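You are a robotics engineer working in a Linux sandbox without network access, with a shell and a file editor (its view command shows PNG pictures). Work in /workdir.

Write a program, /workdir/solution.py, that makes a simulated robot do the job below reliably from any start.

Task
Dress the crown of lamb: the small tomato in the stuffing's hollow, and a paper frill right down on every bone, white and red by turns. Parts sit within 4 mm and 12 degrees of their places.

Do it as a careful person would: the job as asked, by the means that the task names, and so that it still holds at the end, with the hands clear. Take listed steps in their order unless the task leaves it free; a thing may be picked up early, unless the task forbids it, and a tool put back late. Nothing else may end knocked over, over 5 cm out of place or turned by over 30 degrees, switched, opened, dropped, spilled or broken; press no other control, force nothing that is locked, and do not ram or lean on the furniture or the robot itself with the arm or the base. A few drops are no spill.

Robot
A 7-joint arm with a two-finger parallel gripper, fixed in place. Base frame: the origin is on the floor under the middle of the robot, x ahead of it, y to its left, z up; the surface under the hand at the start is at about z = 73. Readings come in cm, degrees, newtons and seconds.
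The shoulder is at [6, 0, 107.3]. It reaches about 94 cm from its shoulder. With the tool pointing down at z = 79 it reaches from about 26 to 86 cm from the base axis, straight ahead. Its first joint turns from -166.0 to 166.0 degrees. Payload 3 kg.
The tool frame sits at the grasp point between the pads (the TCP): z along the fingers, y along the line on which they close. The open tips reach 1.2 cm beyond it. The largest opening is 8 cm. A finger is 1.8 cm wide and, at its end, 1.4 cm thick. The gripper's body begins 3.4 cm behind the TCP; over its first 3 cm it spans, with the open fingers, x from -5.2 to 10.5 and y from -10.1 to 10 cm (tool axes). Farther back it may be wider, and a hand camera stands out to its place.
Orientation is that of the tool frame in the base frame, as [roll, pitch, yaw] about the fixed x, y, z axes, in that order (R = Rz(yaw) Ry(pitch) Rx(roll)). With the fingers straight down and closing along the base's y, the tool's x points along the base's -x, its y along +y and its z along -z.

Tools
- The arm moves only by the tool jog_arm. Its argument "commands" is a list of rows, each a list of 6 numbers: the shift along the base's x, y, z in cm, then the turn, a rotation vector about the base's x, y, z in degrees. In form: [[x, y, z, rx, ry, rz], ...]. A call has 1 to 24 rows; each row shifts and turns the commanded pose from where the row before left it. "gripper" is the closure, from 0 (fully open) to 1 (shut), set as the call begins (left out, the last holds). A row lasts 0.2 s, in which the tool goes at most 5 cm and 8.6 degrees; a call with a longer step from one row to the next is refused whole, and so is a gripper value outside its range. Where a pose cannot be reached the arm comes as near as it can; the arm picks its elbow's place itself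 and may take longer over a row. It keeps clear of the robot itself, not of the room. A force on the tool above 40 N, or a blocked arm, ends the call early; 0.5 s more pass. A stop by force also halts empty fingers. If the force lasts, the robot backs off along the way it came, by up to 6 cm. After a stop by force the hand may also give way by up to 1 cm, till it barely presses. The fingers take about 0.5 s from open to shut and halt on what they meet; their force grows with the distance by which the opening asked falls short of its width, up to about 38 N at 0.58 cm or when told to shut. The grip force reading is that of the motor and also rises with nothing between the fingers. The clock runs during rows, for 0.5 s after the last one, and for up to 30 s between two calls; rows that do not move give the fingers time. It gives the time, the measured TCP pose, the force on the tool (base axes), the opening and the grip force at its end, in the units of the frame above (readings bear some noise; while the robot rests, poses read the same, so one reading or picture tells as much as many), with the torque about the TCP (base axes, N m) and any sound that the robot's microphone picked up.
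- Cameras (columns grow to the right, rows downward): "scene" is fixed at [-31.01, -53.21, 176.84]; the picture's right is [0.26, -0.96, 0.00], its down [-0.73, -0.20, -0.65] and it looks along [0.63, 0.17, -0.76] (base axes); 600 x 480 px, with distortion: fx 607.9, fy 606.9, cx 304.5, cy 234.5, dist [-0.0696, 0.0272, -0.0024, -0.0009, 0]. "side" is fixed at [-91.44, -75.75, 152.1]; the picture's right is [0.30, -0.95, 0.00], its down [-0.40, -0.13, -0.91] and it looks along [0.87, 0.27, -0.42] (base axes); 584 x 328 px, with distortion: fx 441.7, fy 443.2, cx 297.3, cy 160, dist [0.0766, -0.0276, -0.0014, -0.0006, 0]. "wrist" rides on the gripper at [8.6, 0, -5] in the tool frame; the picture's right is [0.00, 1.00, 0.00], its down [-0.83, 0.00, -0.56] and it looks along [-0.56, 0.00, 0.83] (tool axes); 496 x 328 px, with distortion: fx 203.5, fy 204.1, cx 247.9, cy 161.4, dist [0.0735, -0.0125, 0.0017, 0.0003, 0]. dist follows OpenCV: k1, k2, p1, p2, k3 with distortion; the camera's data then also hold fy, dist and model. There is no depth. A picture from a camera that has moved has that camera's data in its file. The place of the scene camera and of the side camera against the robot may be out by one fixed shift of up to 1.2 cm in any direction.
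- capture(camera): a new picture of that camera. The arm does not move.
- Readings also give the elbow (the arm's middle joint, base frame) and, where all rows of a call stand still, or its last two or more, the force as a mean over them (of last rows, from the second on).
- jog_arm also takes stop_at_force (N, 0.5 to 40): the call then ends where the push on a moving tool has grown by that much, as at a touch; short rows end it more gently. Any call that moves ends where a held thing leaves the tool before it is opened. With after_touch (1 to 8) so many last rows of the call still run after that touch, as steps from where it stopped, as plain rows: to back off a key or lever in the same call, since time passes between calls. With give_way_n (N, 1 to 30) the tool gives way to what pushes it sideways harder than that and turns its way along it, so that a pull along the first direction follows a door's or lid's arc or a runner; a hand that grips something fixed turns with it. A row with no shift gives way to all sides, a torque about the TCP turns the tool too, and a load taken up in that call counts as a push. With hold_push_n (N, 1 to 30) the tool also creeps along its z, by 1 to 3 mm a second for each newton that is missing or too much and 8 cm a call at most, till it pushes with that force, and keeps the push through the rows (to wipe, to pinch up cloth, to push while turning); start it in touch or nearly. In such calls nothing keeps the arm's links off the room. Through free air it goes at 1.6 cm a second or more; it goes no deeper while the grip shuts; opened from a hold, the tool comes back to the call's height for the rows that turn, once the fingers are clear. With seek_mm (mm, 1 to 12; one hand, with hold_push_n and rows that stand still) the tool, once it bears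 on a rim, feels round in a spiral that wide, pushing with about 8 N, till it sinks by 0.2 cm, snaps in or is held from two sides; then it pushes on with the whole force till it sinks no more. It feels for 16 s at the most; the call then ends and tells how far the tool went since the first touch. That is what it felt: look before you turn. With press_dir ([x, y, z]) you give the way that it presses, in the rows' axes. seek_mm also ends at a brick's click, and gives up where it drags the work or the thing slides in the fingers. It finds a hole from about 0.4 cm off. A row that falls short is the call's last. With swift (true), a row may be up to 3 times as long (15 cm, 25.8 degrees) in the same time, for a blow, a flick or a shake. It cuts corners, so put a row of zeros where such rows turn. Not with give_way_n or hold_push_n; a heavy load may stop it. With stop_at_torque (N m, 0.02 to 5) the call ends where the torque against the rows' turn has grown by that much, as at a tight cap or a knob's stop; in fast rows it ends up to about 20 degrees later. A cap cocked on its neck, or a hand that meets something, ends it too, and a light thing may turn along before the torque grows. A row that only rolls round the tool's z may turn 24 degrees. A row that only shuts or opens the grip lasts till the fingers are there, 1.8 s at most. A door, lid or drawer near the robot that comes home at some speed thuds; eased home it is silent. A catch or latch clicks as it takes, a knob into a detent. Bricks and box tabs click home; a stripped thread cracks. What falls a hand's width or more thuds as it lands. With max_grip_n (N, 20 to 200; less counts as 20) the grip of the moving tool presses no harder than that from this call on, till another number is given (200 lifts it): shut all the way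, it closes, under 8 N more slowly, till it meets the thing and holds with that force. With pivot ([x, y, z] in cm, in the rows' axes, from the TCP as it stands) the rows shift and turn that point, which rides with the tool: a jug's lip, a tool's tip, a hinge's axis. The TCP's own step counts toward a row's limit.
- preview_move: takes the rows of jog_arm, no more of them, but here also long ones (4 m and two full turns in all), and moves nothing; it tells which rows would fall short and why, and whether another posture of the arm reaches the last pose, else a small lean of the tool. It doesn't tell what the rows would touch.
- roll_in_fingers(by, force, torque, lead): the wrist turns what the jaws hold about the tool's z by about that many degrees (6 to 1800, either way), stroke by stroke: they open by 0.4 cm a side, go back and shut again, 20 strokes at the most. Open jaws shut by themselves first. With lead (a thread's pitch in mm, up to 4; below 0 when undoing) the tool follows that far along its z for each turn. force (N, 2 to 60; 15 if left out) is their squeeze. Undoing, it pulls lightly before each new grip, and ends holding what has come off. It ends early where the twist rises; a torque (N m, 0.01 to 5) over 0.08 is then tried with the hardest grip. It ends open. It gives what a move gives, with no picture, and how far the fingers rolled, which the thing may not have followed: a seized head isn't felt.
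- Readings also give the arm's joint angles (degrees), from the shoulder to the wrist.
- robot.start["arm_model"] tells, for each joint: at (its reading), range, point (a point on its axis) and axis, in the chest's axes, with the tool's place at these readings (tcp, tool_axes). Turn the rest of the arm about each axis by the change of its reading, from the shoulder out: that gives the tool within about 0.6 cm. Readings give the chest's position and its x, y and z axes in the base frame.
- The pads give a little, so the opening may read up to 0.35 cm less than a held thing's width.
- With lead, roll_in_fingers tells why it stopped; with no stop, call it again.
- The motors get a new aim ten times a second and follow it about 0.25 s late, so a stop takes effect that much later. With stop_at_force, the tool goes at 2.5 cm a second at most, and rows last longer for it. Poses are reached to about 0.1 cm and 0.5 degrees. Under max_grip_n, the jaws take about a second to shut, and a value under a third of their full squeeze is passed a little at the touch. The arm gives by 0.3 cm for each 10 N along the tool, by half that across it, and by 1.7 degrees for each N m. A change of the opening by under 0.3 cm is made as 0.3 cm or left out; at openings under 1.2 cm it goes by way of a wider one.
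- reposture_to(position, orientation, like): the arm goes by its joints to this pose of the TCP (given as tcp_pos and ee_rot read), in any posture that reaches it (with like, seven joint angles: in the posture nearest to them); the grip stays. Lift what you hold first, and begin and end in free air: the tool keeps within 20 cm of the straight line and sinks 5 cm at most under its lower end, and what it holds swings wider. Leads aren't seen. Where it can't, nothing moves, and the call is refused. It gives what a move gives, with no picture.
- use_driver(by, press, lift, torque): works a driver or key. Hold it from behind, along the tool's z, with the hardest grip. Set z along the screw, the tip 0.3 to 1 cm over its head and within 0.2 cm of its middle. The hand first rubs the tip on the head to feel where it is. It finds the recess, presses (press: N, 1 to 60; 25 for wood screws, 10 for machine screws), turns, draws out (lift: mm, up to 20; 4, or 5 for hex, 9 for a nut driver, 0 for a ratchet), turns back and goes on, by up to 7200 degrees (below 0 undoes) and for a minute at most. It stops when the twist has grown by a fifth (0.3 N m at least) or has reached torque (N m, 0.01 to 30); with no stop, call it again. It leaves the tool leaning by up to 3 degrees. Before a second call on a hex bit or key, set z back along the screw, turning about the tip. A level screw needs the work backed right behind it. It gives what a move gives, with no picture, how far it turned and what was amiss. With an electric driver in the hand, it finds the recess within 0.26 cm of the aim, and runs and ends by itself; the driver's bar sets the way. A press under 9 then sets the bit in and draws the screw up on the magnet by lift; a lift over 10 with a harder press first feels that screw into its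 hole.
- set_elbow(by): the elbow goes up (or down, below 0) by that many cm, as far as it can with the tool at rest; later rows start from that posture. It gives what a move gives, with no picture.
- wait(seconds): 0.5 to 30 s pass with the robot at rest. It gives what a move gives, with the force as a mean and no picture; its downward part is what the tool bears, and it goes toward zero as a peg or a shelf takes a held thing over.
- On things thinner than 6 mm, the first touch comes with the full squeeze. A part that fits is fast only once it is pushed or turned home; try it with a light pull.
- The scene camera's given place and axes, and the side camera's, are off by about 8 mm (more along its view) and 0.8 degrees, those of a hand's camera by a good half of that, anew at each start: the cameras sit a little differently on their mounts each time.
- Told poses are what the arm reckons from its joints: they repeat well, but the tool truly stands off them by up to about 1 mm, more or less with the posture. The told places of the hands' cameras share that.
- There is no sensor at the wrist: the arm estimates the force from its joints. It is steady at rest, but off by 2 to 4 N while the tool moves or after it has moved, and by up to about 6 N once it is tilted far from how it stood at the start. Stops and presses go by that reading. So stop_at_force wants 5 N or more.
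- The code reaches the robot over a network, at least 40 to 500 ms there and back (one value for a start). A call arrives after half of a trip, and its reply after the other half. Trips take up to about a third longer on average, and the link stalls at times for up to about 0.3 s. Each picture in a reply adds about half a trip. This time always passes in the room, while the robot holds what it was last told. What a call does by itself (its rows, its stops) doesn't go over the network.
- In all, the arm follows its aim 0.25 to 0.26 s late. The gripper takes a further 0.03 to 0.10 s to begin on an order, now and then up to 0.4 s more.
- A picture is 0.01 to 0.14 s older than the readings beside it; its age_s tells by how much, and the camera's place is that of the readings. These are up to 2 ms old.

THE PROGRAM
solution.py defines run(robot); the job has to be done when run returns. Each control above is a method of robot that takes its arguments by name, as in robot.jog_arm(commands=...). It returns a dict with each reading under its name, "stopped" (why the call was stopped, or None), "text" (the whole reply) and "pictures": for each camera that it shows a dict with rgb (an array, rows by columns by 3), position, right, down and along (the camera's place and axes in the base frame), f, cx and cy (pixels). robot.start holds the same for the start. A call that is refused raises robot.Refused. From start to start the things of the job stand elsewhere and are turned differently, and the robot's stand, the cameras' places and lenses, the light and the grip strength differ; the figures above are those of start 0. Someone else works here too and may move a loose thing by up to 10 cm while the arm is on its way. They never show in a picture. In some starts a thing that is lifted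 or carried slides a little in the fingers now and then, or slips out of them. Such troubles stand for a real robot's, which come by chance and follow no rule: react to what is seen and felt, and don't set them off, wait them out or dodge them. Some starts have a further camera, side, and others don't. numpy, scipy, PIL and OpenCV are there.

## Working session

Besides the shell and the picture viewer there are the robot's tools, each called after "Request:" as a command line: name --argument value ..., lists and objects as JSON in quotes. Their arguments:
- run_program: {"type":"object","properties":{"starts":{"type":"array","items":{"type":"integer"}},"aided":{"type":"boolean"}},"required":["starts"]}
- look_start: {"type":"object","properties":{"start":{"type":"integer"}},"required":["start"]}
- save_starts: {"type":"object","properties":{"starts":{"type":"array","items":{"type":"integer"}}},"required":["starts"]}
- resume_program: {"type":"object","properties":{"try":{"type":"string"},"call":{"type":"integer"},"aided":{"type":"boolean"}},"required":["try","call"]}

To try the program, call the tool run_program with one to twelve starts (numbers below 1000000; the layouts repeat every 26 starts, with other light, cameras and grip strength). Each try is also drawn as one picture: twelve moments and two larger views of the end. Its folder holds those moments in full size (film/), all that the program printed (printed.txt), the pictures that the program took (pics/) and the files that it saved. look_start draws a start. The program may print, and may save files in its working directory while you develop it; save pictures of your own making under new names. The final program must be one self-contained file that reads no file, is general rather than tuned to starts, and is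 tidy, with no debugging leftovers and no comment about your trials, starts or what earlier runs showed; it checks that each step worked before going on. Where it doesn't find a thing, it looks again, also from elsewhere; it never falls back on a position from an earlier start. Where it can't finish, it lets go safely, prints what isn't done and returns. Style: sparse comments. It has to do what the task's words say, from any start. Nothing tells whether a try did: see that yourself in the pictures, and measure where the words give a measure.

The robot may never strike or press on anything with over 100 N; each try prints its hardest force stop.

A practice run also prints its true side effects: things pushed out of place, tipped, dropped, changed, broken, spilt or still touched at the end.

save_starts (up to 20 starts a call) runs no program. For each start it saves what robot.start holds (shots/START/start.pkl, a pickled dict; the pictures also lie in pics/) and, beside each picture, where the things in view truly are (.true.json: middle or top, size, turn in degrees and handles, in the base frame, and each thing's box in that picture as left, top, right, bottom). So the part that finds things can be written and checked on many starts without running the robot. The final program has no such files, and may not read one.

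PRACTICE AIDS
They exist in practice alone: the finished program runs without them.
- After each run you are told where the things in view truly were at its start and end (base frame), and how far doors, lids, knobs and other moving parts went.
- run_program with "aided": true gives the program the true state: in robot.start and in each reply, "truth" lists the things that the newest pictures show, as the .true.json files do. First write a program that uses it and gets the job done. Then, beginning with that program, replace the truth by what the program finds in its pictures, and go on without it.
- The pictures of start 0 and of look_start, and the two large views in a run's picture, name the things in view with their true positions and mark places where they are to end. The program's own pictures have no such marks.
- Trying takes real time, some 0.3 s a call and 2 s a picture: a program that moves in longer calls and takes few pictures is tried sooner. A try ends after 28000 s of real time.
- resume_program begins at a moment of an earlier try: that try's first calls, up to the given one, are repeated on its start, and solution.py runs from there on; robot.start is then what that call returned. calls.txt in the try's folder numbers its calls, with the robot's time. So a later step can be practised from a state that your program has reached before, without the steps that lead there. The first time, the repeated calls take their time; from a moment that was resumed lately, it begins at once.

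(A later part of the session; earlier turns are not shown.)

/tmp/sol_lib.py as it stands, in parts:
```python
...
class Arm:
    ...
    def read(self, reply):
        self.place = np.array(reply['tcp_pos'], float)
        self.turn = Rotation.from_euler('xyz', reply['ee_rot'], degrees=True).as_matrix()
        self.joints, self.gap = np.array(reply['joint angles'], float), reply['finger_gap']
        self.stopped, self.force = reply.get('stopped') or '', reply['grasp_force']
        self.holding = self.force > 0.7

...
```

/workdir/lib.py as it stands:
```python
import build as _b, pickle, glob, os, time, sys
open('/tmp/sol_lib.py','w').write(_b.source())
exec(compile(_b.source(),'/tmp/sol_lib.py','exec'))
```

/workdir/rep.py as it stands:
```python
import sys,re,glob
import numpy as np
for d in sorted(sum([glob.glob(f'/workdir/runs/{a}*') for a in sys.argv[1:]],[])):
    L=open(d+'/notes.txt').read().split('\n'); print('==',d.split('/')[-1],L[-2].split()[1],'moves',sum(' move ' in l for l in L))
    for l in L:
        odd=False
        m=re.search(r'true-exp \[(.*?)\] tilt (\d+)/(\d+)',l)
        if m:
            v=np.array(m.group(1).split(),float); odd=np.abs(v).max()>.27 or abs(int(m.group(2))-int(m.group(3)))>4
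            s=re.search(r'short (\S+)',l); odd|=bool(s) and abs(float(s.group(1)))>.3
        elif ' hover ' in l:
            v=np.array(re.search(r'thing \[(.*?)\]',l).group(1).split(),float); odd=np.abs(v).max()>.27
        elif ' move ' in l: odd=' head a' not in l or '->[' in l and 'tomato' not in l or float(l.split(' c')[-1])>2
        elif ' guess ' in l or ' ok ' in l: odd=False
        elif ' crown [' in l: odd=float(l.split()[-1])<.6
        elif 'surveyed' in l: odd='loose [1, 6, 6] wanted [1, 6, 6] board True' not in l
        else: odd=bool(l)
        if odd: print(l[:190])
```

```bash
cd /workdir && python rep.py 039
```

```text
== 039_start103 t687/664 moves 14
  70 t102/160   examined white [57.9 10.8 74.1] [-0.59 -0.8   0.12] 0.65
  81 t124/171   examined red [67.4 34.6 75.4] [ 0. -0.  1.] 0.66
  85 t131/175 hover thing [ 55.36 -22.57  74.87] seen [ 55.35 -22.6   74.87] share 0.91 fill 0.83
  85 t138/177 gripped gap 4.46 f 1.8
 117 t202/261 hover thing [60.7  16.66 76.4 ] seen [60.69 16.61 76.4 ] share 0.56 fill 0.93
 117 t208/264 gripped gap 2.42 f 9.9
 126 t214/269 arrived gap 2.42 f 9.6
 131 t222/275 left gap 3.61 f 0.1
 134 t230/296 hover thing [60.91 22.28 76.4 ] seen [60.97 22.22 76.4 ] share 0.5 fill 0.94
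 134 t236/299 gripped gap 2.42 f 10.0
 144 t245/306 arrived gap 2.42 f 10.2
 149 t255/312 left gap 3.64 f 0.0
 154 t269/329 hover thing [55.08 22.53 76.4 ] seen [55.02 22.56 76.4 ] share 0.51 fill 1.0
 154 t276/331 gripped gap 2.42 f 10.1
 165 t286/339 arrived gap 2.42 f 9.5
 170 t294/347 left gap 3.61 f 0.0
 173 t301/354 hover thing [44.1  21.54 75.4 ] seen [44.14 21.59 75.4 ] share 0.43 fill 1.0
 173 t307/357 gripped gap 2.42 f 6.8
 183 t319/366 arrived gap 2.42 f 7.2
 188 t328/372 left gap 3.61 f 0.2
 193 t339/379 hover thing [56.82 35.   75.4 ] seen [56.73 35.01 75.4 ] share 0.3 fill 1.0
 193 t344/381 gripped gap 2.44 f 9.8
 204 t359/393 arrived gap 2.44 f 10.4
 209 t367/399 left gap 3.64 f 0.2
 209 t367/445 move white [57.9 10.8 74.1] ax[-0.59 -0.8   0.12] skew-64 a-68 t10/6 ->[ 39.3 -31.4  74.2] c8.7
 214 t396/455 hover thing [57.89 10.77 74.09] seen [57.85 10.75 74.09] share 0.51 fill 1.0
 214 t403/458 gripped gap 4.81 f 5.9
 235 t434/478   examined white [ 39.7 -31.5  74.1] [-0.44 -0.89  0.12] 0.72
 240 t446/483 hover thing [ 39.67 -31.51  74.09] seen [ 39.63 -31.6   74.09] share 0.56 fill 1.0
 240 t450/485 gripped gap 2.4 f 6.5
 250 t464/496 arrived gap 2.4 f 6.7
 255 t472/503 left gap 3.6 f 0.1
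 260 t487/518 hover thing [66.72 22.06 76.4 ] seen [66.66 22.02 76.4 ] share 0.62 fill 0.93
 260 t494/520 gripped gap 2.42 f 10.5
 270 t501/526 arrived gap 2.42 f 10.0
 275 t509/531 left gap 3.61 f 0.0
 278 t516/541 hover thing [72.55 21.84 76.4 ] seen [72.47 21.8  76.4 ] share 0.49 fill 0.92
 278 t522/544 gripped gap 2.4 f 6.0
 289 t533/553 arrived gap 2.4 f 6.1
 294 t542/561 left gap 3.6 f 0.1
 298 t550/568 hover thing [66.5  16.48 76.4 ] seen [66.47 16.43 76.4 ] share 0.62 fill 1.0
 298 t557/570 gripped gap 2.42 f 9.7
 306 t563/575 arrived gap 2.42 f 10.4
 311 t571/582 left gap 3.61 f 0.0
 314 t577/587 hover thing [72.29 16.25 76.4 ] seen [72.25 16.2  76.4 ] share 0.49 fill 0.98
 314 t583/590 gripped gap 2.42 f 6.4
 326 t596/601 arrived gap 2.42 f 6.2
 331 t604/610 left gap 3.6 f 0.0
 335 t612/615 hover thing [72.95 35.17 75.4 ] seen [72.86 35.04 75.4 ] share 0.48 fill 1.0
 335 t617/617 gripped gap 2.43 f 10.5
 342 t626/624 arrived gap 2.43 f 10.4
 347 t634/630 left gap 3.63 f 0.0
 350 t639/633 hover thing [67.45 34.57 75.4 ] seen [67.46 34.55 75.4 ] share 0.5 fill 1.0
 350 t646/636 gripped gap 2.42 f 9.9
 360 t656/643 arrived gap 2.42 f 9.4
 365 t664/650 left gap 3.61 f 0.1
== 039_start111 t628/615 moves 13
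  76 t115/170   examined red [81.3 45.4 75.4] [-0.  0.  1.] 0.8
  80 t124/175 hover thing [ 73.46 -13.54  74.81] seen [ 73.44 -13.57  74.81] share 0.75 fill 0.71
  80 t132/179 gripped gap 4.44 f 1.8
 117 t201/270 hover thing [70.55 26.53 76.4 ] seen [70.51 26.5  76.4 ] share 0.51 fill 0.95
 117 t208/273 gripped gap 2.46 f 5.8
 127 t215/280 arrived gap 2.46 f 7.1
 132 t223/286 left gap 3.55 f 0.0
 135 t232/307 hover thing [64.78 37.75 76.4 ] seen [64.71 37.68 76.4 ] share 0.62 fill 0.96
 135 t238/310 gripped gap 2.46 f 7.1
 145 t246/316 arrived gap 2.46 f 6.7
 150 t254/321 left gap 3.57 f 0.0
 153 t262/335 hover thing [70.59 32.13 76.4 ] seen [70.51 32.11 76.4 ] share 0.53 fill 0.97
 153 t269/339 gripped gap 2.46 f 6.4
 163 t278/346 arrived gap 2.46 f 6.3
 168 t287/351 left gap 3.55 f 0.1
 172 t295/359 hover thing [52.46 19.99 75.4 ] seen [52.46 19.97 75.4 ] share 0.51 fill 0.98
 172 t301/362 gripped gap 2.44 f 4.3
 182 t309/368 arrived gap 2.44 f 3.9
 187 t318/374 left gap 3.61 f 0.0
 191 t326/380 hover thing [64.78 32.13 76.4 ] seen [64.7  32.22 76.4 ] share 0.47 fill 1.0
 191 t331/382 gripped gap 2.44 f 6.7
 199 t341/390 arrived gap 2.44 f 6.6
 204 t349/396 left gap 3.64 f 0.0
 208 t355/400 hover thing [70.55 44.34 75.4 ] seen [70.39 44.3  75.4 ] share 0.59 fill 1.0
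 208 t360/402 gripped gap 2.43 f 4.0
 217 t376/415 arrived gap 2.43 f 4.2
 222 t384/423 left gap 3.61 f 0.1
 227 t398/445 hover thing [76.41 32.15 76.4 ] seen [76.28 32.17 76.4 ] share 0.56 fill 0.93
 227 t405/449 gripped gap 2.44 f 5.2
 239 t420/460 arrived gap 2.44 f 5.9
 244 t428/465 left gap 3.55 f 0.1
 248 t438/475 hover thing [76.35 26.59 76.4 ] seen [76.28 26.64 76.4 ] share 0.57 fill 0.97
 248 t445/478 gripped gap 2.44 f 6.8
 260 t458/488 arrived gap 2.44 f 6.4
 265 t468/496 left gap 3.55 f 0.1
 269 t477/505 hover thing [82.25 26.6  76.4 ] seen [82.12 26.65 76.4 ] share 0.62 fill 1.0
 269 t483/508 gripped gap 2.46 f 6.8
 277 t489/513 arrived gap 2.46 f 6.6
 282 t498/520 left gap 3.57 f 0.2
 285 t503/527 hover thing [76.44 37.8  76.4 ] seen [76.28 37.83 76.4 ] share 0.59 fill 1.0
 285 t508/529 gripped gap 2.4 f 6.2
 292 t515/535 arrived gap 2.4 f 7.1
 297 t524/542 left gap 3.61 f 0.0
 301 t532/549 hover thing [88.05 31.75 75.4 ] seen [88.05 31.72 75.4 ] share 0.39 fill 1.0
 301 t538/552 gripped gap 2.43 f 5.0
 311 t547/559 arrived gap 2.43 f 5.0
 316 t555/567 left gap 3.61 f 0.0
 325 t568/574 hover thing [81.35 45.42 75.4 ] seen [81.34 45.39 75.4 ] share 0.54 fill 0.98
 325 t573/576 gripped gap 2.48 f 6.5
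 340 t595/593 arrived gap 2.48 f 7.0
 345 t603/599 left gap 3.57 f 0.1
== 039_start112 t735/670 moves 14
  74 t126/160   examined white [58.  35.2 74.1] [-0.11 -0.99  0.12] 0.66
  78 t135/165 hover thing [46.99 10.26 74.87] seen [46.97 10.26 74.87] share 0.84 fill 0.98
  78 t143/168 gripped gap 4.45 f 1.8
 108 t208/254 hover thing [56.55 46.34 76.4 ] seen [56.6  46.23 76.4 ] share 0.54 fill 0.95
 108 t216/257 gripped gap 2.4 f 5.0
 117 t224/265 arrived gap 2.4 f 4.9
 122 t234/272 left gap 3.62 f 0.1
 125 t243/293 hover thing [62.33 45.67 76.4 ] seen [62.39 45.6  76.4 ] share 0.56 fill 0.98
 125 t251/297 gripped gap 2.4 f 6.2
 135 t260/306 arrived gap 2.4 f 6.6
 140 t269/313 left gap 3.58 f 0.0
 143 t277/325 hover thing [43.54 31.06 75.4 ] seen [43.61 31.08 75.4 ] share 0.57 fill 1.0
 143 t285/329 gripped gap 2.43 f 8.0
 155 t300/341 arrived gap 2.4 f 6.4
 160 t310/348 left gap 3.58 f 0.2
 163 t318/356 hover thing [57.16 51.95 76.4 ] seen [57.14 51.87 76.4 ] share 0.49 fill 1.0
 163 t326/359 gripped gap 2.43 f 7.8
 175 t341/372 arrived gap 2.43 f 8.1
 180 t350/379 left gap 3.65 f 0.1
 184 t360/386 hover thing [62.93 51.27 76.4 ] seen [62.89 51.26 76.4 ] share 0.7 fill 1.0
 184 t365/388 gripped gap 2.46 f 6.1
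 191 t373/394 arrived gap 2.46 f 6.0
 196 t383/401 left gap 3.55 f 0.0
 196 t383/415 move white [58.  35.2 74.1] ax[-0.11 -0.99  0.12] head a90 t7/7 ->[39.9 42.4 74.2] c4.7
 199 t392/419 hover thing [58.05 35.16 74.09] seen [57.97 35.22 74.09] share 0.59 fill 1.0
 199 t399/422 gripped gap 2.4 f 5.0
 217 t426/439   examined white [39.9 42.4 74.2] [ 0.5  -0.84  0.2 ] 0.67
 223 t442/447 hover thing [39.95 42.36 74.23] seen [40.   42.37 74.23] share 0.61 fill 1.0
 223 t449/450 gripped gap 2.4 f 6.4
 234 t465/464 arrived gap 2.4 f 6.2
 239 t474/472 left gap 3.58 f 0.1
 245 t492/485 hover thing [67.49 39.48 76.4 ] seen [67.53 39.47 76.4 ] share 0.62 fill 0.89
 245 t500/489 gripped gap 2.43 f 7.6
 257 t515/500 arrived gap 2.4 f 7.0
 262 t524/509 left gap 3.58 f 0.0
 266 t535/523 hover thing [68.09 45.04 76.4 ] seen [68.12 45.11 76.4 ] share 0.64 fill 0.92
 266 t541/526 gripped gap 2.4 f 6.9
 275 t551/535 arrived gap 2.4 f 6.1
 280 t560/543 left gap 3.58 f 0.1
 283 t568/552 hover thing [73.25 38.87 76.4 ] seen [73.28 38.9  76.4 ] share 0.62 fill 0.97
 283 t576/556 gripped gap 2.43 f 7.4
 292 t586/564 arrived gap 2.4 f 6.7
   call 294 jog_arm stopped in row 10: the force on the tool changed at [60.3, 9.53, 88.24] []
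 298 t597/574 left gap 3.58 f 0.0
 302 t606/580 hover thing [68.68 50.64 76.4 ] seen [68.68 50.67 76.4 ] share 0.55 fill 1.0
 302 t613/583 gripped gap 2.43 f 7.4
 311 t622/590 arrived gap 2.43 f 7.6
 316 t632/598 left gap 3.65 f 0.1
 320 t642/605 hover thing [73.85 44.42 76.4 ] seen [73.86 44.46 76.4 ] share 0.65 fill 0.97
 320 t650/608 gripped gap 2.46 f 6.8
 332 t664/621 arrived gap 2.46 f 7.6
 337 t674/629 left gap 3.55 f 0.0
 340 t680/633 hover thing [74.48 50.04 76.4 ] seen [74.39 50.05 76.4 ] share 0.5 fill 0.98
 340 t688/636 gripped gap 2.43 f 6.0
 351 t699/647 arrived gap 2.43 f 5.7
 356 t709/656 left gap 3.62 f 0.1
== 039_start113 t559/558 moves 13
  72 t101/157 hover thing [ 45.62 -13.66  74.81] seen [ 45.6  -13.59  74.81] share 0.9 fill 0.98
  72 t109/162 gripped gap 4.45 f 2.3
 104 t167/210 hover thing [62.24 14.81 76.4 ] seen [62.23 14.73 76.4 ] share 0.51 fill 0.97
 104 t173/213 gripped gap 2.46 f 7.2
 113 t180/218 arrived gap 2.46 f 7.0
 118 t188/224 left gap 3.55 f 0.0
 121 t197/254 hover thing [56.28 26.04 76.4 ] seen [56.24 25.96 76.4 ] share 0.54 fill 0.84
 121 t202/257 gripped gap 2.42 f 7.3
 131 t212/266 arrived gap 2.42 f 7.0
 136 t220/271 left gap 3.63 f 0.0
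 141 t232/281 hover thing [62.13 20.42 76.4 ] seen [62.2  20.38 76.4 ] share 0.47 fill 0.98
 141 t240/284 gripped gap 2.46 f 7.3
 151 t246/290 arrived gap 2.46 f 7.1
 156 t254/295 left gap 3.55 f 0.0
 162 t269/311 hover thing [56.27 20.41 76.4 ] seen [56.2  20.39 76.4 ] share 0.48 fill 0.71
 162 t275/313 gripped gap 2.46 f 7.0
 175 t295/328 arrived gap 2.42 f 7.5
 180 t303/333 left gap 3.63 f 0.1
 184 t311/340 hover thing [45.97 24.11 75.4 ] seen [46.   24.22 75.4 ] share 0.53 fill 1.0
 184 t317/343 gripped gap 2.46 f 7.4
 194 t324/349 arrived gap 2.46 f 6.6
 199 t332/354 left gap 3.55 f 0.1
 202 t336/358 hover thing [45.4   5.39 75.4 ] seen [45.48  5.47 75.4 ] share 0.53 fill 1.0
 202 t341/360 gripped gap 2.46 f 6.6
 209 t348/365 arrived gap 2.46 f 7.0
 214 t356/370 left gap 3.63 f 0.1
 218 t368/380 hover thing [67.96 14.92 76.4 ] seen [67.97 15.   76.4 ] share 0.46 fill 0.99
 218 t372/382 gripped gap 2.46 f 7.0
 225 t383/390 arrived gap 2.46 f 7.2
 230 t390/396 left gap 3.63 f 0.1
 234 t400/404 hover thing [73.78 14.94 76.4 ] seen [73.77 14.99 76.4 ] share 0.59 fill 0.84
 234 t404/406 gripped gap 2.46 f 6.8
 243 t414/414 arrived gap 2.46 f 7.3
 248 t422/420 left gap 3.63 f 0.0
 251 t429/439 hover thing [73.76 20.53 76.4 ] seen [73.74 20.58 76.4 ] share 0.59 fill 0.81
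 251 t433/441 gripped gap 2.46 f 6.4
 259 t441/448 arrived gap 2.46 f 7.2
 264 t449/454 left gap 3.55 f 0.0
 267 t455/463 hover thing [67.97 20.49 76.4 ] seen [68.   20.49 76.4 ] share 0.39 fill 0.74
 267 t461/466 gripped gap 2.42 f 7.5
 275 t466/471 arrived gap 2.42 f 7.1
 280 t474/477 left gap 3.59 f 0.0
 283 t478/481 hover thing [66.63 26.9  76.4 ] seen [66.59 26.95 76.4 ] share 0.69 fill 0.9
 283 t485/484 gripped gap 2.46 f 5.1
 295 t499/495 arrived gap 2.46 f 5.9
 300 t506/501 left gap 3.63 f 0.0
 305 t514/506 hover thing [68.43 34.12 75.4 ] seen [68.32 34.16 75.4 ] share 0.51 fill 1.0
 305 t521/509 gripped gap 2.46 f 7.3
 314 t529/516 arrived gap 2.46 f 7.2
 319 t537/522 left gap 3.63 f 0.0
== 039_start114 t1164/933 moves 17
  72 t108/161 hover thing [43.76 27.68 74.83] seen [43.75 27.6  74.83] share 0.81 fill 0.83
  72 t119/167 gripped gap 4.42 f 2.7
 108 t183/252 hover thing [18.52 62.72 76.4 ] seen [18.63 62.78 76.4 ] share 0.62 fill 0.97
 108 t190/255 gripped gap 2.44 f 7.0
 117 t199/263 arrived gap 2.44 f 7.1
 122 t207/270 left gap 3.56 f 0.0
 126 t218/292 hover thing [36.25 62.85 75.4 ] seen [36.35 62.75 75.4 ] share 0.45 fill 0.89
 126 t225/295 gripped gap 2.42 f 4.8
 136 t237/305 arrived gap 2.42 f 4.4
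 141 t245/311 left gap 3.61 f 0.0
 145 t255/322 hover thing [22.55 66.92 76.4 ] seen [22.7  66.98 76.4 ] share 0.57 fill 0.98
 145 t261/324 gripped gap 2.44 f 6.8
 152 t266/330 arrived gap 2.44 f 6.9
 157 t275/335 left gap 3.56 f 0.0
 160 t281/341 hover thing [26.14 43.98 75.4 ] seen [26.1  44.01 75.4 ] share 0.53 fill 0.95
 160 t286/343 gripped gap 2.42 f 7.6
 169 t296/351 arrived gap 2.42 f 7.4
 174 t304/357 left gap 3.64 f 0.0
 178 t312/363 hover thing [15.05 39.7  75.4 ] seen [15.01 39.78 75.4 ] share 0.51 fill 1.0
 178 t318/365 gripped gap 2.44 f 5.8
 188 t332/376 arrived gap 2.44 f 6.3
 193 t342/383 left gap 3.64 f 0.1
 197 t348/387 hover thing [16.75 69.37 76.4 ] seen [16.85 69.32 76.4 ] share 0.49 fill 1.0
 197 t355/390 gripped gap 2.44 f 6.3
 208 t365/399 arrived gap 2.44 f 5.9
 213 t373/406 left gap 3.64 f 0.2
 220 t393/434 hover thing [26.59 71.08 76.4 ] seen [26.65 71.07 76.4 ] share 0.65 fill 0.92
 220 t398/436 gripped gap 2.44 f 8.2
 228 t405/442 arrived gap 2.44 f 7.5
 233 t413/448 left gap 3.64 f 0.1
 236 t420/458 hover thing [36.99 71.92 76.4 ] seen [37.05 71.91 76.4 ] share 0.63 fill 0.99
 236 t426/461 gripped gap 2.44 f 5.4
   call 240 jog_arm stopped in row 6: the held thing left the tool;  at [36.99, 71.92, 83.41] []
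 236 t429/463 TROUBLE a thing slipped out of the fingers
 317 t532/541   examined red [38.6 74.7 74.1] [0.04 0.99 0.12] 0.49
 317 t532/541 surveyed loose [0, 0, 5] wanted [0, 0, 5] board True clutter 590
 322 t546/554 hover thing [30.58 67.18 76.4 ] seen [30.63 67.17 76.4 ] share 0.61 fill 0.96
 322 t552/557 gripped gap 2.44 f 5.8
 332 t562/566 arrived gap 2.44 f 5.4
 337 t570/571 left gap 3.64 f 0.0
 342 t584/579 hover thing [30.61 75.28 76.4 ] seen [30.73 75.26 76.4 ] share 0.51 fill 0.99
 342 t590/582 gripped gap 2.44 f 8.2
 352 t602/590 arrived gap 2.44 f 7.5
 357 t610/598 left gap 3.64 f 0.0
 361 t618/604 hover thing [22.54 75.01 76.4 ] seen [22.62 74.98 76.4 ] share 0.57 fill 1.0
 361 t624/607 gripped gap 2.44 f 6.0
   call 368 jog_arm stopped in row 8: the held thing left the tool;  at [38.91, 30.39, 95.08] ['heard: thud']
 361 t632/614 TROUBLE the arm was stopped on its way
 443 t739/689   examined red [35.2 23.  74.1] [-0.34  0.93  0.12] 0.77
 450 t752/695   examined red [38.5 74.8 74.1] [-0.    0.99  0.12] 0.59
 450 t752/695 surveyed loose [0, 0, 3] wanted [0, 0, 3] board True clutter 566
 453 t759/700 hover thing [28.52 80.73 76.4 ] seen [28.62 80.62 76.4 ] share 0.58 fill 1.0
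 453 t764/702 gripped gap 2.42 f 5.4
 462 t775/710 arrived gap 2.42 f 4.8
 467 t783/715 left gap 3.64 f 0.0
 471 t792/719 hover thing [35.25 22.96 74.09] seen [35.3  23.01 74.09] share 0.49 fill 0.97
 471 t799/722 gripped gap 2.42 f 4.9
   call 477 jog_arm stopped in row 11: the held thing left the tool; at [34.83, 29.83, 89.98] ['heard: thud']
 471 t804/725 TROUBLE the arm was stopped on its way
 553 t905/783   examined red [27.9 32.5 74.1] [ 0.95 -0.28  0.12] 0.84
 560 t916/789   examined red [38.5 74.8 74.1] [-0.02  0.99  0.12] 0.65
 560 t916/789 surveyed loose [0, 0, 2] wanted [0, 0, 2] board True clutter 534
 567 t933/797 hover thing [27.9  32.47 74.09] seen [27.94 32.44 74.09] share 0.68 fill 1.0
 567 t940/799 gripped gap 2.39 f 5.9
 578 t954/810 arrived gap 2.37 f 5.3
< truncated lines 285-412 >
...r 973
 684 t1209/1079   examined red [74.6 48.8 74.1] [ 0.99 -0.11  0.12] 0.87
 684 t1209/1079 surveyed loose [0, 0, 1] wanted [0, 0, 1] board True clutter 963
 761 t1316/1148   examined red [74.6 48.8 74.1] [ 0.99 -0.11  0.12] 0.86
 761 t1316/1148 surveyed loose [0, 0, 1] wanted [0, 0, 1] board True clutter 941
 838 t1425/1215   examined red [74.6 48.8 74.1] [ 0.99 -0.11  0.12] 0.83
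 838 t1425/1215 surveyed loose [0, 0, 1] wanted [0, 0, 1] board True clutter 994
 838 t1425/1224 move red [74.6 48.8 74.1] ax[ 0.99 -0.11  0.12] skew-76 a49 t32/10 ->[ 37.1 -31.   74.2] c13.2
 841 t1436/1228 hover thing [74.58 48.75 74.09] seen [74.61 48.71 74.09] share 0.46 fill 0.99
   call 842 jog_arm stopped in row 4: the force on the tool changed  at [74.63, 47.92, 81.0] []
   call 843 jog_arm stopped in row 5: the force on the tool changed  at [74.62, 47.9, 79.63] []
 841 t1441/1230 TROUBLE the hand met something on its way down
== 039_start117 t589/588 moves 13
  79 t121/170   examined red [77.3 41.6 75.4] [-0. -0.  1.] 0.53
  85 t135/177 hover thing [46.48 -6.01 74.71] seen [46.56 -5.98 74.71] share 0.75 fill 1.0
   call 87 jog_arm stopped in row 1: the held thing left the tool;  at [46.68, -6.17, 75.49] []
  85 t140/179 gripped gap 4.44 f 1.8
 112 t198/265 hover thing [54.93 31.92 76.4 ] seen [54.97 31.97 76.4 ] share 0.38 fill 0.85
 112 t204/268 gripped gap 2.42 f 15.3
 120 t210/273 arrived gap 2.42 f 14.9
 125 t218/279 left gap 3.6 f 0.1
 128 t227/303 hover thing [60.78 31.95 76.4 ] seen [60.7  31.96 76.4 ] share 0.32 fill 0.76
 128 t232/305 gripped gap 2.42 f 13.1
 135 t238/310 arrived gap 2.42 f 12.8
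 140 t246/315 left gap 3.6 f 0.1
 143 t254/323 hover thing [53.23 37.46 76.4 ] seen [53.21 37.49 76.4 ] share 0.52 fill 0.98
 143 t259/325 gripped gap 2.42 f 16.2
 151 t268/333 arrived gap 2.42 f 16.0
 156 t276/339 left gap 3.6 f 0.1
 160 t285/348 hover thing [60.79 37.6  76.4 ] seen [60.79 37.58 76.4 ] share 0.49 fill 0.88
 160 t291/351 gripped gap 2.42 f 12.7
 170 t301/359 arrived gap 2.42 f 12.5
 175 t310/366 left gap 3.6 f 0.0
 178 t316/372 hover thing [61.3  23.92 76.4 ] seen [61.23 23.88 76.4 ] share 0.47 fill 0.95
 178 t322/375 gripped gap 2.42 f 15.8
 188 t334/384 arrived gap 2.42 f 16.2
 193 t343/390 left gap 3.6 f 0.0
 197 t350/395 hover thing [42.3  22.92 75.4 ] seen [42.29 22.97 75.4 ] share 0.5 fill 1.0
 197 t356/398 gripped gap 2.38 f 12.9
 205 t362/403 arrived gap 2.38 f 11.8
 210 t370/411 left gap 3.57 f 0.0
 214 t383/435 hover thing [66.59 31.97 76.4 ] seen [66.53 31.98 76.4 ] share 0.64 fill 0.99
 214 t389/438 gripped gap 2.42 f 13.0
 224 t401/447 arrived gap 2.38 f 11.0
 229 t409/454 left gap 3.57 f 0.0
 233 t420/467 hover thing [72.48 26.39 76.4 ] seen [72.35 26.4  76.4 ] share 0.61 fill 0.93
 233 t427/470 gripped gap 2.42 f 13.2
 241 t432/475 arrived gap 2.42 f 13.1
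 246 t440/481 left gap 3.64 f 0.0
 249 t446/487 hover thing [66.62 26.38 76.4 ] seen [66.56 26.38 76.4 ] share 0.53 fill 0.96
 249 t453/490 gripped gap 2.42 f 12.0
 260 t464/498 arrived gap 2.42 f 12.3
 265 t472/504 left gap 3.6 f 0.0
 269 t482/510 hover thing [66.59 37.64 76.4 ] seen [66.53 37.57 76.4 ] share 0.6 fill 0.93
 269 t487/513 gripped gap 2.42 f 13.1
 275 t494/518 arrived gap 2.42 f 13.1
 280 t502/525 left gap 3.6 f 0.1
 284 t509/532 hover thing [72.42 31.99 76.4 ] seen [72.3  32.04 76.4 ] share 0.52 fill 0.93
 284 t514/534 gripped gap 2.42 f 12.0
 292 t523/541 arrived gap 2.42 f 12.1
 297 t533/551 left gap 3.6 f 0.0
 300 t538/555 hover thing [77.28 41.61 75.4 ] seen [77.31 41.65 75.4 ] share 0.51 fill 0.92
 300 t544/558 gripped gap 2.42 f 12.4
 311 t558/569 arrived gap 2.42 f 12.7
 316 t566/575 left gap 3.6 f 0.1
== 039_start118 t856/746 moves 15
  71 t117/162 hover thing [ 63.22 -13.1   74.87] seen [ 63.23 -13.17  74.87] share 0.8 fill 0.77
  71 t124/165 gripped gap 4.47 f 2.1
 104 t195/257 hover thing [52.15 37.44 76.4 ] seen [52.28 37.34 76.4 ] share 0.39 fill 0.72
 104 t201/260 gripped gap 2.45 f 4.4
 114 t214/271 arrived gap 2.45 f 4.6
 119 t223/278 left gap 3.64 f 0.1
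 123 t237/297 hover thing [57.65 26.02 76.4 ] seen [57.61 26.06 76.4 ] share 0.6 fill 1.0
 123 t243/300 gripped gap 2.45 f 7.5
 133 t256/311 arrived gap 2.45 f 7.5
 138 t265/318 left gap 3.55 f 0.0
 141 t274/327 hover thing [57.78 31.63 76.4 ] seen [57.81 31.54 76.4 ] share 0.39 fill 0.74
 141 t279/329 gripped gap 2.47 f 7.3
 147 t285/334 arrived gap 2.47 f 7.3
 152 t294/341 left gap 3.55 f 0.0
 157 t308/351 hover thing [49.24 31.54 76.4 ] seen [49.26 31.56 76.4 ] share 0.53 fill 1.0
 157 t315/354 gripped gap 2.43 f 7.4
 170 t333/367 arrived gap 2.43 f 6.9
 175 t341/374 left gap 3.64 f 0.0
 179 t352/381 hover thing [53.   23.73 76.4 ] seen [53.02 23.77 76.4 ] share 0.47 fill 1.0
 179 t359/384 gripped gap 2.45 f 6.9
 191 t374/396 arrived gap 2.45 f 7.0
 196 t383/402 left gap 3.66 f 0.0
 202 t396/408 hover thing [65.32 45.14 75.4 ] seen [65.4  45.08 75.4 ] share 0.49 fill 1.0
 202 t404/412 gripped gap 2.45 f 5.3
 213 t415/421 arrived gap 2.43 f 4.9
 218 t425/428 left gap 3.62 f 0.1
 223 t440/450 hover thing [63.39 25.84 76.4 ] seen [63.34 25.74 76.4 ] share 0.57 fill 0.97
 223 t448/453 gripped gap 2.45 f 6.9
 232 t458/463 arrived gap 2.45 f 6.9
 237 t467/468 left gap 3.64 f 0.1
 241 t477/481 hover thing [69.35 31.18 76.4 ] seen [69.34 31.19 76.4 ] share 0.64 fill 0.95
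 241 t485/484 gripped gap 2.45 f 6.9
 250 t494/492 arrived gap 2.45 f 7.1
 255 t503/499 left gap 3.64 f 0.0
 259 t513/509 hover thing [69.18 25.61 76.4 ] seen [69.12 25.58 76.4 ] share 0.73 fill 1.0
 259 t520/512 gripped gap 2.45 f 6.5
 267 t526/518 arrived gap 2.45 f 7.6
 272 t536/526 left gap 3.64 f 0.1
 275 t542/534 hover thing [63.78 37.02 76.4 ] seen [63.77 37.01 76.4 ] share 0.7 fill 0.97
 275 t548/537 gripped gap 2.45 f 7.2
 282 t555/543 arrived gap 2.45 f 7.5
 287 t564/550 left gap 3.55 f 0.1
 291 t574/557 hover thing [63.57 31.4  76.4 ] seen [63.58 31.38 76.4 ] share 0.49 fill 1.0
 291 t582/560 gripped gap 2.41 f 4.5
 300 t592/569 arrived gap 2.41 f 4.3
 305 t601/576 left gap 3.62 f 0.0
 309 t609/580 hover thing [78.93 39.53 75.4 ] seen [78.83 39.48 75.4 ] share 0.3 fill 1.0
 309 t622/585 TROUBLE the fingers closed on nothing
 393 t738/659   examined red [77.6 29.5 75.4] [-0. -0. -1.] 0.51
 393 t738/659 surveyed loose [0, 0, 1] wanted [0, 0, 1] board True clutter 524
 393 t738/666 move red [77.6 29.5 75.4] ax[-0. -0. -1.] tube a150 t30/26 ->[37.8 30.3 75.3] c4.4
 396 t748/670 hover thing [77.65 29.47 75.4 ] seen [77.64 29.43 75.4 ] share 0.58 fill 1.0
 396 t755/673 gripped gap 1.53 f 4.7
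 417 t789/698   examined red [37.2 32.1 74.1] [ 0.47 -0.87  0.12] 0.7
 420 t794/701 hover thing [37.21 32.06 74.09] seen [37.28 32.09 74.09] share 0.62 fill 1.0
 420 t800/703 gripped gap 2.41 f 5.0
 429 t818/717 arrived gap 2.41 f 4.8
 434 t826/724 left gap 3.62 f 0.0
== 039_start119 t714/670 moves 14
  74 t125/167   examined white [53.6 11.  74.3] [ 0.22 -0.95  0.2 ] 0.66
  78 t133/172 hover thing [ 56.61 -22.64  74.83] seen [ 56.62 -22.63  74.83] share 0.54 fill 0.62
  78 t146/178 gripped gap 4.37 f 2.8
 114 t208/262 hover thing [60.69 17.01 76.4 ] seen [60.76 16.95 76.4 ] share 0.48 fill 0.92
 114 t213/264 gripped gap 2.47 f 5.8
 123 t224/273 arrived gap 2.47 f 6.0
 128 t232/279 left gap 3.57 f 0.0
 131 t242/300 hover thing [60.39 22.6  76.4 ] seen [60.56 22.52 76.4 ] share 0.42 fill 0.75
 131 t249/303 gripped gap 2.47 f 5.4
 142 t260/311 arrived gap 2.47 f 5.7
 147 t269/317 left gap 3.57 f 0.1
 151 t280/331 hover thing [54.38 28.01 76.4 ] seen [54.51 28.06 76.4 ] share 0.59 fill 1.0
 151 t290/337 gripped gap 2.43 f 6.2
 162 t297/343 arrived gap 2.43 f 5.8
 167 t306/349 left gap 3.61 f 0.0
 171 t316/358 hover thing [54.57 22.4  76.4 ] seen [54.67 22.4  76.4 ] share 0.48 fill 1.0
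 171 t323/361 gripped gap 2.43 f 4.4
 184 t338/373 arrived gap 2.43 f 4.4
 189 t347/380 left gap 3.61 f 0.0
 192 t352/385 hover thing [60.21 28.24 76.4 ] seen [60.34 28.15 76.4 ] share 0.53 fill 0.79
 192 t360/388 gripped gap 2.47 f 5.6
 204 t375/400 arrived gap 2.47 f 5.1
 209 t384/408 left gap 3.57 f 0.0
 209 t384/429 move white [53.6 11.  74.3] ax[ 0.22 -0.95  0.2 ] tube a-75 t3/8 ->[ 36.7 -32.9  74.2] c4.2
 214 t399/436 hover thing [53.64 11.02 74.28] seen [53.68 11.09 74.28] share 0.53 fill 1.0
 214 t406/439 gripped gap 1.56 f 4.5
 232 t437/464   examined white [ 36.7 -32.7  74.1] [0.99 0.02 0.12] 0.88
 236 t445/469 hover thing [ 36.72 -32.71  74.09] seen [ 36.73 -32.67  74.09] share 0.48 fill 1.0
 236 t452/472 gripped gap 2.43 f 4.5
 246 t464/481 arrived gap 2.43 f 4.5
 251 t473/488 left gap 3.65 f 0.1
 256 t489/504 hover thing [65.11 17.93 76.4 ] seen [65.18 17.96 76.4 ] share 0.48 fill 0.97
 256 t495/507 gripped gap 2.47 f 4.5
 266 t507/516 arrived gap 2.47 f 5.4
 271 t515/522 left gap 3.57 f 0.1
 275 t526/537 hover thing [72.05 23.05 76.4 ] seen [72.04 23.06 76.4 ] share 0.66 fill 0.93
 275 t531/539 gripped gap 2.47 f 6.2
 282 t539/545 arrived gap 2.47 f 5.8
 287 t548/554 left gap 3.57 f 0.0
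 290 t555/560 hover thing [72.25 17.46 76.4 ] seen [72.25 17.5  76.4 ] share 0.51 fill 0.85
 290 t562/564 gripped gap 2.39 f 6.3
 302 t576/575 arrived gap 2.39 f 5.7
 307 t585/583 left gap 3.61 f 0.0
 311 t594/591 hover thing [66.24 22.84 76.4 ] seen [66.25 22.84 76.4 ] share 0.57 fill 0.95
 311 t601/594 gripped gap 2.43 f 4.4
 319 t607/599 arrived gap 2.43 f 4.8
 324 t616/609 left gap 3.65 f 0.1
 328 t624/614 hover thing [66.04 28.48 76.4 ] seen [66.06 28.48 76.4 ] share 0.61 fill 1.0
 328 t630/616 gripped gap 2.43 f 4.6
 339 t644/627 arrived gap 2.43 f 4.1
 344 t652/633 left gap 3.65 f 0.1
 349 t662/638 hover thing [70.36 35.47 75.4 ] seen [70.34 35.42 75.4 ] share 0.57 fill 0.89
 349 t667/640 gripped gap 2.51 f 4.3
 358 t679/650 arrived gap 2.51 f 4.7
 363 t688/656 left gap 3.57 f 0.0
== 039_start120 t619/591 moves 13
  69 t102/145 hover thing [ 56.01 -27.73  74.83] seen [ 55.94 -27.71  74.83] share 0.59 fill 0.74
  69 t111/149 gripped gap 4.4 f 2.2
 101 t170/193 hover thing [59.23 16.38 76.4 ] seen [59.31 16.39 76.4 ] share 0.61 fill 1.0
 101 t176/197 gripped gap 2.39 f 10.7
 112 t188/206 arrived gap 2.39 f 11.1
 117 t196/212 left gap 3.58 f 0.1
 122 t210/243 hover thing [53.38 16.52 76.4 ] seen [53.4  16.61 76.4 ] share 0.48 fill 1.0
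 122 t217/246 gripped gap 2.39 f 10.3
 133 t229/255 arrived gap 2.39 f 10.6
 138 t237/262 left gap 3.58 f 0.1
 142 t247/275 hover thing [53.28 10.94 76.4 ] seen [53.34 10.98 76.4 ] share 0.57 fill 1.0
 142 t252/277 gripped gap 2.41 f 11.0
 152 t265/287 arrived gap 2.41 f 11.0
 157 t273/295 left gap 3.63 f 0.1
 162 t286/313 hover thing [58.02  8.88 76.4 ] seen [58.06  8.78 76.4 ] share 0.44 fill 0.83
 162 t291/315 gripped gap 2.38 f 10.7
 172 t303/327 arrived gap 2.38 f 10.5
 177 t312/333 left gap 3.58 f 0.1
 181 t319/342 hover thing [53.54 22.18 76.4 ] seen [53.66 22.14 76.4 ] share 0.52 fill 1.0
 181 t324/346 gripped gap 2.38 f 10.0
 190 t335/355 arrived gap 2.38 f 10.5
 195 t344/363 left gap 3.58 f 0.0
 199 t352/368 hover thing [59.45 30.45 75.4 ] seen [59.22 30.54 75.4 ] share 0.33 fill 0.99
 199 t358/370 gripped gap 2.39 f 11.4
 212 t376/385 arrived gap 2.39 f 10.4
 217 t384/393 left gap 3.58 f 0.1
 222 t400/404 hover thing [65.07 16.21 76.4 ] seen [65.06 16.18 76.4 ] share 0.57 fill 0.98
 222 t406/407 gripped gap 2.42 f 11.2
 232 t419/416 arrived gap 2.41 f 10.9
 237 t427/422 left gap 3.61 f 0.1
 241 t438/444 hover thing [64.93 10.64 76.4 ] seen [64.93 10.54 76.4 ] share 0.7 fill 0.97
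 241 t444/446 gripped gap 2.41 f 13.6
 250 t453/453 arrived gap 2.41 f 13.7
 255 t461/460 left gap 3.61 f 0.1
 258 t469/472 hover thing [70.66 10.44 76.4 ] seen [70.72 10.42 76.4 ] share 0.64 fill 1.0
 258 t474/474 gripped gap 2.39 f 11.2
 266 t481/480 arrived gap 2.39 f 10.6
 271 t490/486 left gap 3.6 f 0.0
 274 t496/492 hover thing [70.87 16.04 76.4 ] seen [70.85 16.06 76.4 ] share 0.45 fill 0.95
 274 t501/494 gripped gap 2.38 f 11.0
 282 t511/503 arrived gap 2.38 f 10.7
 287 t519/509 left gap 3.58 f 0.1
 292 t530/517 hover thing [70.21 28.88 75.4 ] seen [70.21 28.78 75.4 ] share 0.46 fill 0.94
 292 t536/520 gripped gap 2.38 f 10.8
 302 t546/529 arrived gap 2.38 f 10.6
 307 t555/537 left gap 3.58 f 0.1
 311 t565/554 hover thing [77.74 27.8  75.4 ] seen [77.68 27.73 75.4 ] share 0.59 fill 0.73
 311 t572/557 gripped gap 2.41 f 14.5
 322 t584/568 arrived gap 2.41 f 14.5
 327 t593/575 left gap 3.61 f 0.1
== 039_start121 t668/612 moves 13
  75 t125/169   examined red [41.5 80.4 75.4] [-0.  0.  1.] 0.5
  80 t138/175 hover thing [64.93 27.42 74.8 ] seen [64.97 27.44 74.8 ] share 0.71 fill 0.82
  80 t147/180 gripped gap 4.42 f 2.8
 114 t212/267 hover thing [36.07 53.16 76.4 ] seen [36.19 53.13 76.4 ] share 0.49 fill 0.9
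 114 t220/271 gripped gap 2.43 f 10.8
 125 t230/279 arrived gap 2.43 f 10.7
 130 t240/286 left gap 3.63 f 0.0
 133 t250/304 hover thing [40.18 57.31 76.4 ] seen [40.23 57.26 76.4 ] share 0.43 fill 0.9
 133 t257/308 gripped gap 2.43 f 10.4
 141 t263/312 arrived gap 2.43 f 10.7
 146 t272/319 left gap 3.63 f 0.0
 149 t280/326 hover thing [36.18 61.27 76.4 ] seen [36.23 61.24 76.4 ] share 0.47 fill 0.86
 149 t287/329 gripped gap 2.44 f 10.4
 158 t297/338 arrived gap 2.44 f 10.9
 163 t306/344 left gap 3.64 f 0.0
 167 t316/351 hover thing [31.11 34.88 75.4 ] seen [31.13 34.88 75.4 ] share 0.58 fill 1.0
 167 t322/354 gripped gap 2.43 f 7.3
 176 t330/360 arrived gap 2.43 f 7.7
 181 t339/365 left gap 3.63 f 0.1
 184 t345/372 hover thing [32.19 65.27 76.4 ] seen [32.27 65.19 76.4 ] share 0.48 fill 0.96
 184 t353/375 gripped gap 2.43 f 7.2
 195 t366/385 arrived gap 2.43 f 7.2
 200 t376/392 left gap 3.63 f 0.0
 204 t383/396 hover thing [28.12 61.11 76.4 ] seen [28.1  61.01 76.4 ] share 0.4 fill 1.0
 204 t390/399 gripped gap 2.44 f 7.3
 216 t406/412 arrived gap 2.44 f 7.7
 221 t415/418 left gap 3.64 f 0.1
 226 t430/436 hover thing [44.23 61.46 76.4 ] seen [44.29 61.39 76.4 ] share 0.68 fill 0.84
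 226 t438/440 gripped gap 2.44 f 10.8
 235 t447/447 arrived gap 2.44 f 10.4
 240 t456/455 left gap 3.64 f 0.0
 244 t466/467 hover thing [40.24 65.4  76.4 ] seen [40.28 65.35 76.4 ] share 0.44 fill 0.86
 244 t472/469 gripped gap 2.41 f 6.7
 253 t483/478 arrived gap 2.41 f 7.0
 258 t492/486 left gap 3.61 f 0.1
 262 t502/494 hover thing [48.34 65.63 76.4 ] seen [48.29 65.55 76.4 ] share 0.52 fill 1.0
 262 t509/497 gripped gap 2.42 f 8.1
 271 t517/504 arrived gap 2.41 f 8.3
 276 t526/511 left gap 3.6 f 0.1
 279 t533/517 hover thing [36.27 69.35 76.4 ] seen [36.23 69.27 76.4 ] share 0.61 fill 1.0
 279 t540/520 gripped gap 2.43 f 8.6
 291 t556/533 arrived gap 2.43 f 8.1
 296 t565/540 left gap 3.61 f 0.0
 301 t577/549 hover thing [46.51 75.79 75.4 ] seen [46.56 75.69 75.4 ] share 0.29 fill 1.0
 301 t584/552 gripped gap 2.44 f 7.9
 311 t594/562 arrived gap 2.44 f 8.4
 316 t603/569 left gap 3.64 f 0.2
 320 t610/573 hover thing [41.51 80.45 75.4 ] seen [41.5  80.45 75.4 ] share 0.56 fill 0.81
 320 t618/576 gripped gap 2.43 f 10.0
 331 t630/587 arrived gap 2.39 f 9.1
 336 t640/595 left gap 3.59 f 0.0
```

View /workdir/runs/039_start116/film.png

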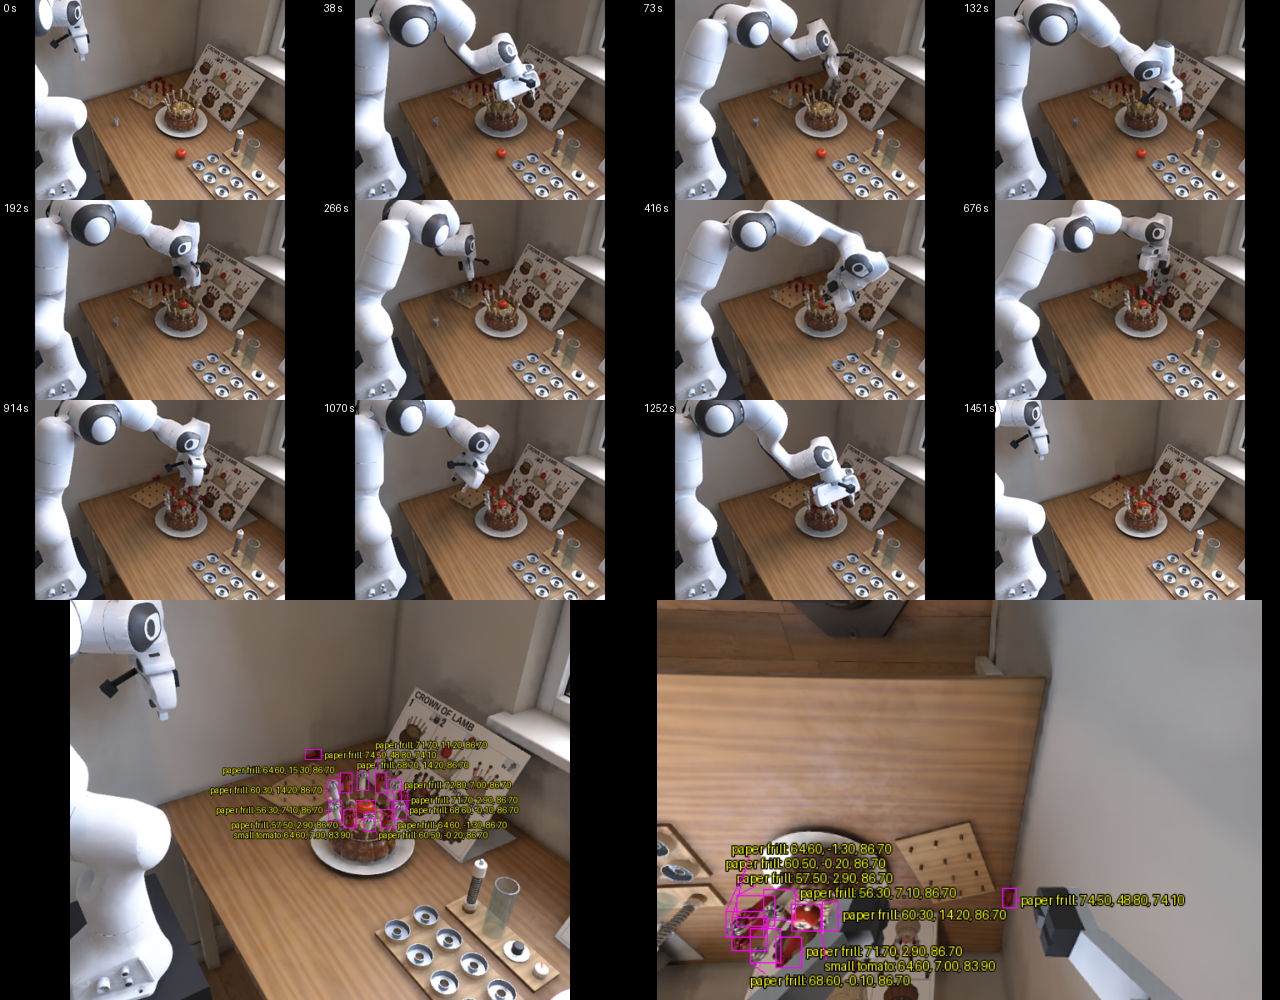

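```bash
cd /workdir && python - <<'E'
import re
s=open('rep.py').read()
s=s.replace("""        elif ' hover ' in l:
            v=np.array(re.search(r'thing \\[(.*?)\\]',l).group(1).split(),float); odd=np.abs(v).max()>.27""","""        elif ' hover ' in l:
            v=np.array(re.search(r'thing \\[(.*?)\\]',l).group(1).split(),float); w=np.array(re.search(r'seen \\[(.*?)\\]',l).group(1).split(),float)
            odd=np.abs(v-w).max()>.27 if v[2]>50 else np.abs(v).max()>.27
        elif any(k in l for k in (' gripped ',' arrived ',' left gap')): odd=False""")
open('rep.py','w').write(s)
E
python rep.py 039_start116 | cut -c1-170; grep -n "t[0-9]*/.* \(hover\|gripped\|TROUBLE\)" runs/039_start116/notes.txt | tail -8; cat rl.py
```

```text
== 039_start116 t1441/1230 moves 15
  77 t107/157   examined white [65.4 23.1 74.1] [ 0.28 -0.95  0.12] 0.76
  86 t122/166   examined red [75.  47.4 74.1] [ 0.82 -0.56  0.12] 0.72
   call 100 jog_arm stopped in row 1: the held thing left the tool;  at [51.6, -11.63, 75.66] []
 203 t335/369 move white [65.4 23.1 74.1] ax[ 0.28 -0.95  0.12] tube a-90 t7/7 ->[44.2 27.  74.2] c5.6
 206 t345/373 hover thing [65.41 23.11 74.09] seen [65.52 22.76 74.09] share 0.45 fill 1.0
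 229 t388/403   examined white [44.5 27.  74.1] [-0.99  0.02  0.12] 0.82
 343 t706/788 move red [75.  47.4 74.1] ax[ 0.82 -0.56  0.12] skew-43 a62 t30/18 ->[ 37.1 -31.   74.2] c9.1
 347 t754/804 TROUBLE the fingers closed on nothing
 432 t857/867   examined red [74.6 48.7 74.1] [ 0.98 -0.13  0.12] 0.85
 432 t857/867 surveyed loose [0, 1, 1] wanted [0, 1, 1] board True clutter 869
 531 t998/950   examined red [74.6 48.8 74.1] [ 0.99 -0.11  0.12] 0.84
 531 t998/950 surveyed loose [0, 0, 1] wanted [0, 0, 1] board True clutter 496
 607 t1103/1015   examined red [74.6 48.7 74.1] [ 0.99 -0.11  0.12] 0.84
 607 t1103/1015 surveyed loose [0, 0, 1] wanted [0, 0, 1] board True clutter 973
 684 t1209/1079   examined red [74.6 48.8 74.1] [ 0.99 -0.11  0.12] 0.87
 684 t1209/1079 surveyed loose [0, 0, 1] wanted [0, 0, 1] board True clutter 963
 761 t1316/1148   examined red [74.6 48.8 74.1] [ 0.99 -0.11  0.12] 0.86
 761 t1316/1148 surveyed loose [0, 0, 1] wanted [0, 0, 1] board True clutter 941
 838 t1425/1215   examined red [74.6 48.8 74.1] [ 0.99 -0.11  0.12] 0.83
 838 t1425/1215 surveyed loose [0, 0, 1] wanted [0, 0, 1] board True clutter 994
 838 t1425/1224 move red [74.6 48.8 74.1] ax[ 0.99 -0.11  0.12] skew-76 a49 t32/10 ->[ 37.1 -31.   74.2] c13.2
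   call 842 jog_arm stopped in row 4: the force on the tool changed  at [74.63, 47.92, 81.0] []
   call 843 jog_arm stopped in row 5: the force on the tool changed  at [74.62, 47.9, 79.63] []
 841 t1441/1230 TROUBLE the hand met something on its way down
81: 327 t682/741 hover thing [65.22 40.19 76.4 ] seen [65.15 40.2  76.4 ] share 0.59 fill 1.0
82: 327 t688/743 gripped gap 2.42 f 4.6
87: 347 t742/799 hover thing [75.04 47.41 74.09] seen [75.17 47.36 74.09] share 0.51 fill 0.99
88: 347 t754/804 TROUBLE the fingers closed on nothing
109: 437 t867/871 hover thing [54.1  36.73 76.4 ] seen [54.1  36.65 76.4 ] share 0.41 fill 0.92
110: 437 t874/873 gripped gap 2.46 f 6.2
208: 841 t1436/1228 hover thing [74.58 48.75 74.09] seen [74.61 48.71 74.09] share 0.46 fill 0.99
211: 841 t1441/1230 TROUBLE the hand met something on its way down
from lib import *
import json
class Run:
    def __init__(s,name):
        s.d=glob.glob(f'/workdir/runs/{name}')[0]; s.start,s.log=pickle.load(open(s.d+'/log.pkl','rb'))
        F=sorted((f for f in glob.glob(s.d+'/pics/*.png') if '/000_' not in f),key=lambda f:int(f.split('/')[-1].split('_')[0]))
        P=[e for e in s.log if e['kind']=='pic']; assert len(P)==len(F),(len(P),len(F))
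        s.pics={e['n']:dict(e,file=f) for e,f in zip(P,F)}; s.notes=[e for e in s.log if e['kind']=='note']
        sc=[e['scene'] for e in s.notes if 'scene' in e]; s.scene=sc[0]; s.crown=Crown(s.scene['crown'])
    def pose(s,n):
        L=s.pics[n]['last']; return np.array(L['tcp_pos']),Rotation.from_euler('xyz',L['ee_rot'],degrees=True).as_matrix(),L['finger_gap']
    def view(s,n):
        e=s.pics[n]; j=json.load(open(e['file'][:-4]+'.json')); j['rgb']=cv2.imread(e['file'])[...,::-1].copy(); v=View(j)
        p,R,g=s.pose(n); v.correct(s.scene['mount']); v.hide(finger_corners(g)@R.T+p,7); v.sort_colours(s.scene['wood']); v.n=n; return v
    def img(s,n): 
        im=cv2.imread(s.pics[n]['file']); cv2.putText(im,f'{s.d[-11:]} {n}',(4,14),0,.45,(0,255,0),1); return im
    def truth(s,n,name=('paper frill','small tomato')): return [t for t in s.pics[n]['truth'] if t['name'] in name]
    def tagged(s,tag): return [e for e in s.notes if e['tag']==tag]
def gray(a,lo,hi): return cv2.cvtColor(np.clip((a-lo)/(hi-lo)*255,0,255).astype('u1'),cv2.COLOR_GRAY2BGR)
def sheet(ims,cols,f='/workdir/v/a.png',sc=1):
    ims=list(ims); h=max(i.shape[0] for i in ims); w=max(i.shape[1] for i in ims)
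    ims=[np.pad(i,((0,h-i.shape[0]),(0,w-i.shape[1]),(0,0))) for i in ims]
    while len(ims)%cols: ims.append(ims[0]*0)
    cv2.imwrite(f,cv2.resize(np.vstack([np.hstack(ims[i:i+cols]) for i in range(0,len(ims),cols)]),None,fx=sc,fy=sc,interpolation=cv2.INTER_AREA if sc<1 else cv2.INTER_CUBIC))
def thing(d): return Tomato(d['head']) if d['colour']=='tomato' else Frill(d['colour'],d['head'],d['axis'])
def runs(*pats): return [Run(d.split('/')[-1]) for p in pats for d in sorted(glob.glob(f'/workdir/runs/{p}*')) if os.path.exists(d+'/log.pkl')]
if __name__=='__main__':
    ims=[]
    for a in sys.argv[3:]:
        r,ns=a.split(':'); R=Run(r); ims+=[R.img(int(n)) for n in ns.split(',')]
    sheet(ims,int(sys.argv[1]),sc=float(sys.argv[2]))
```

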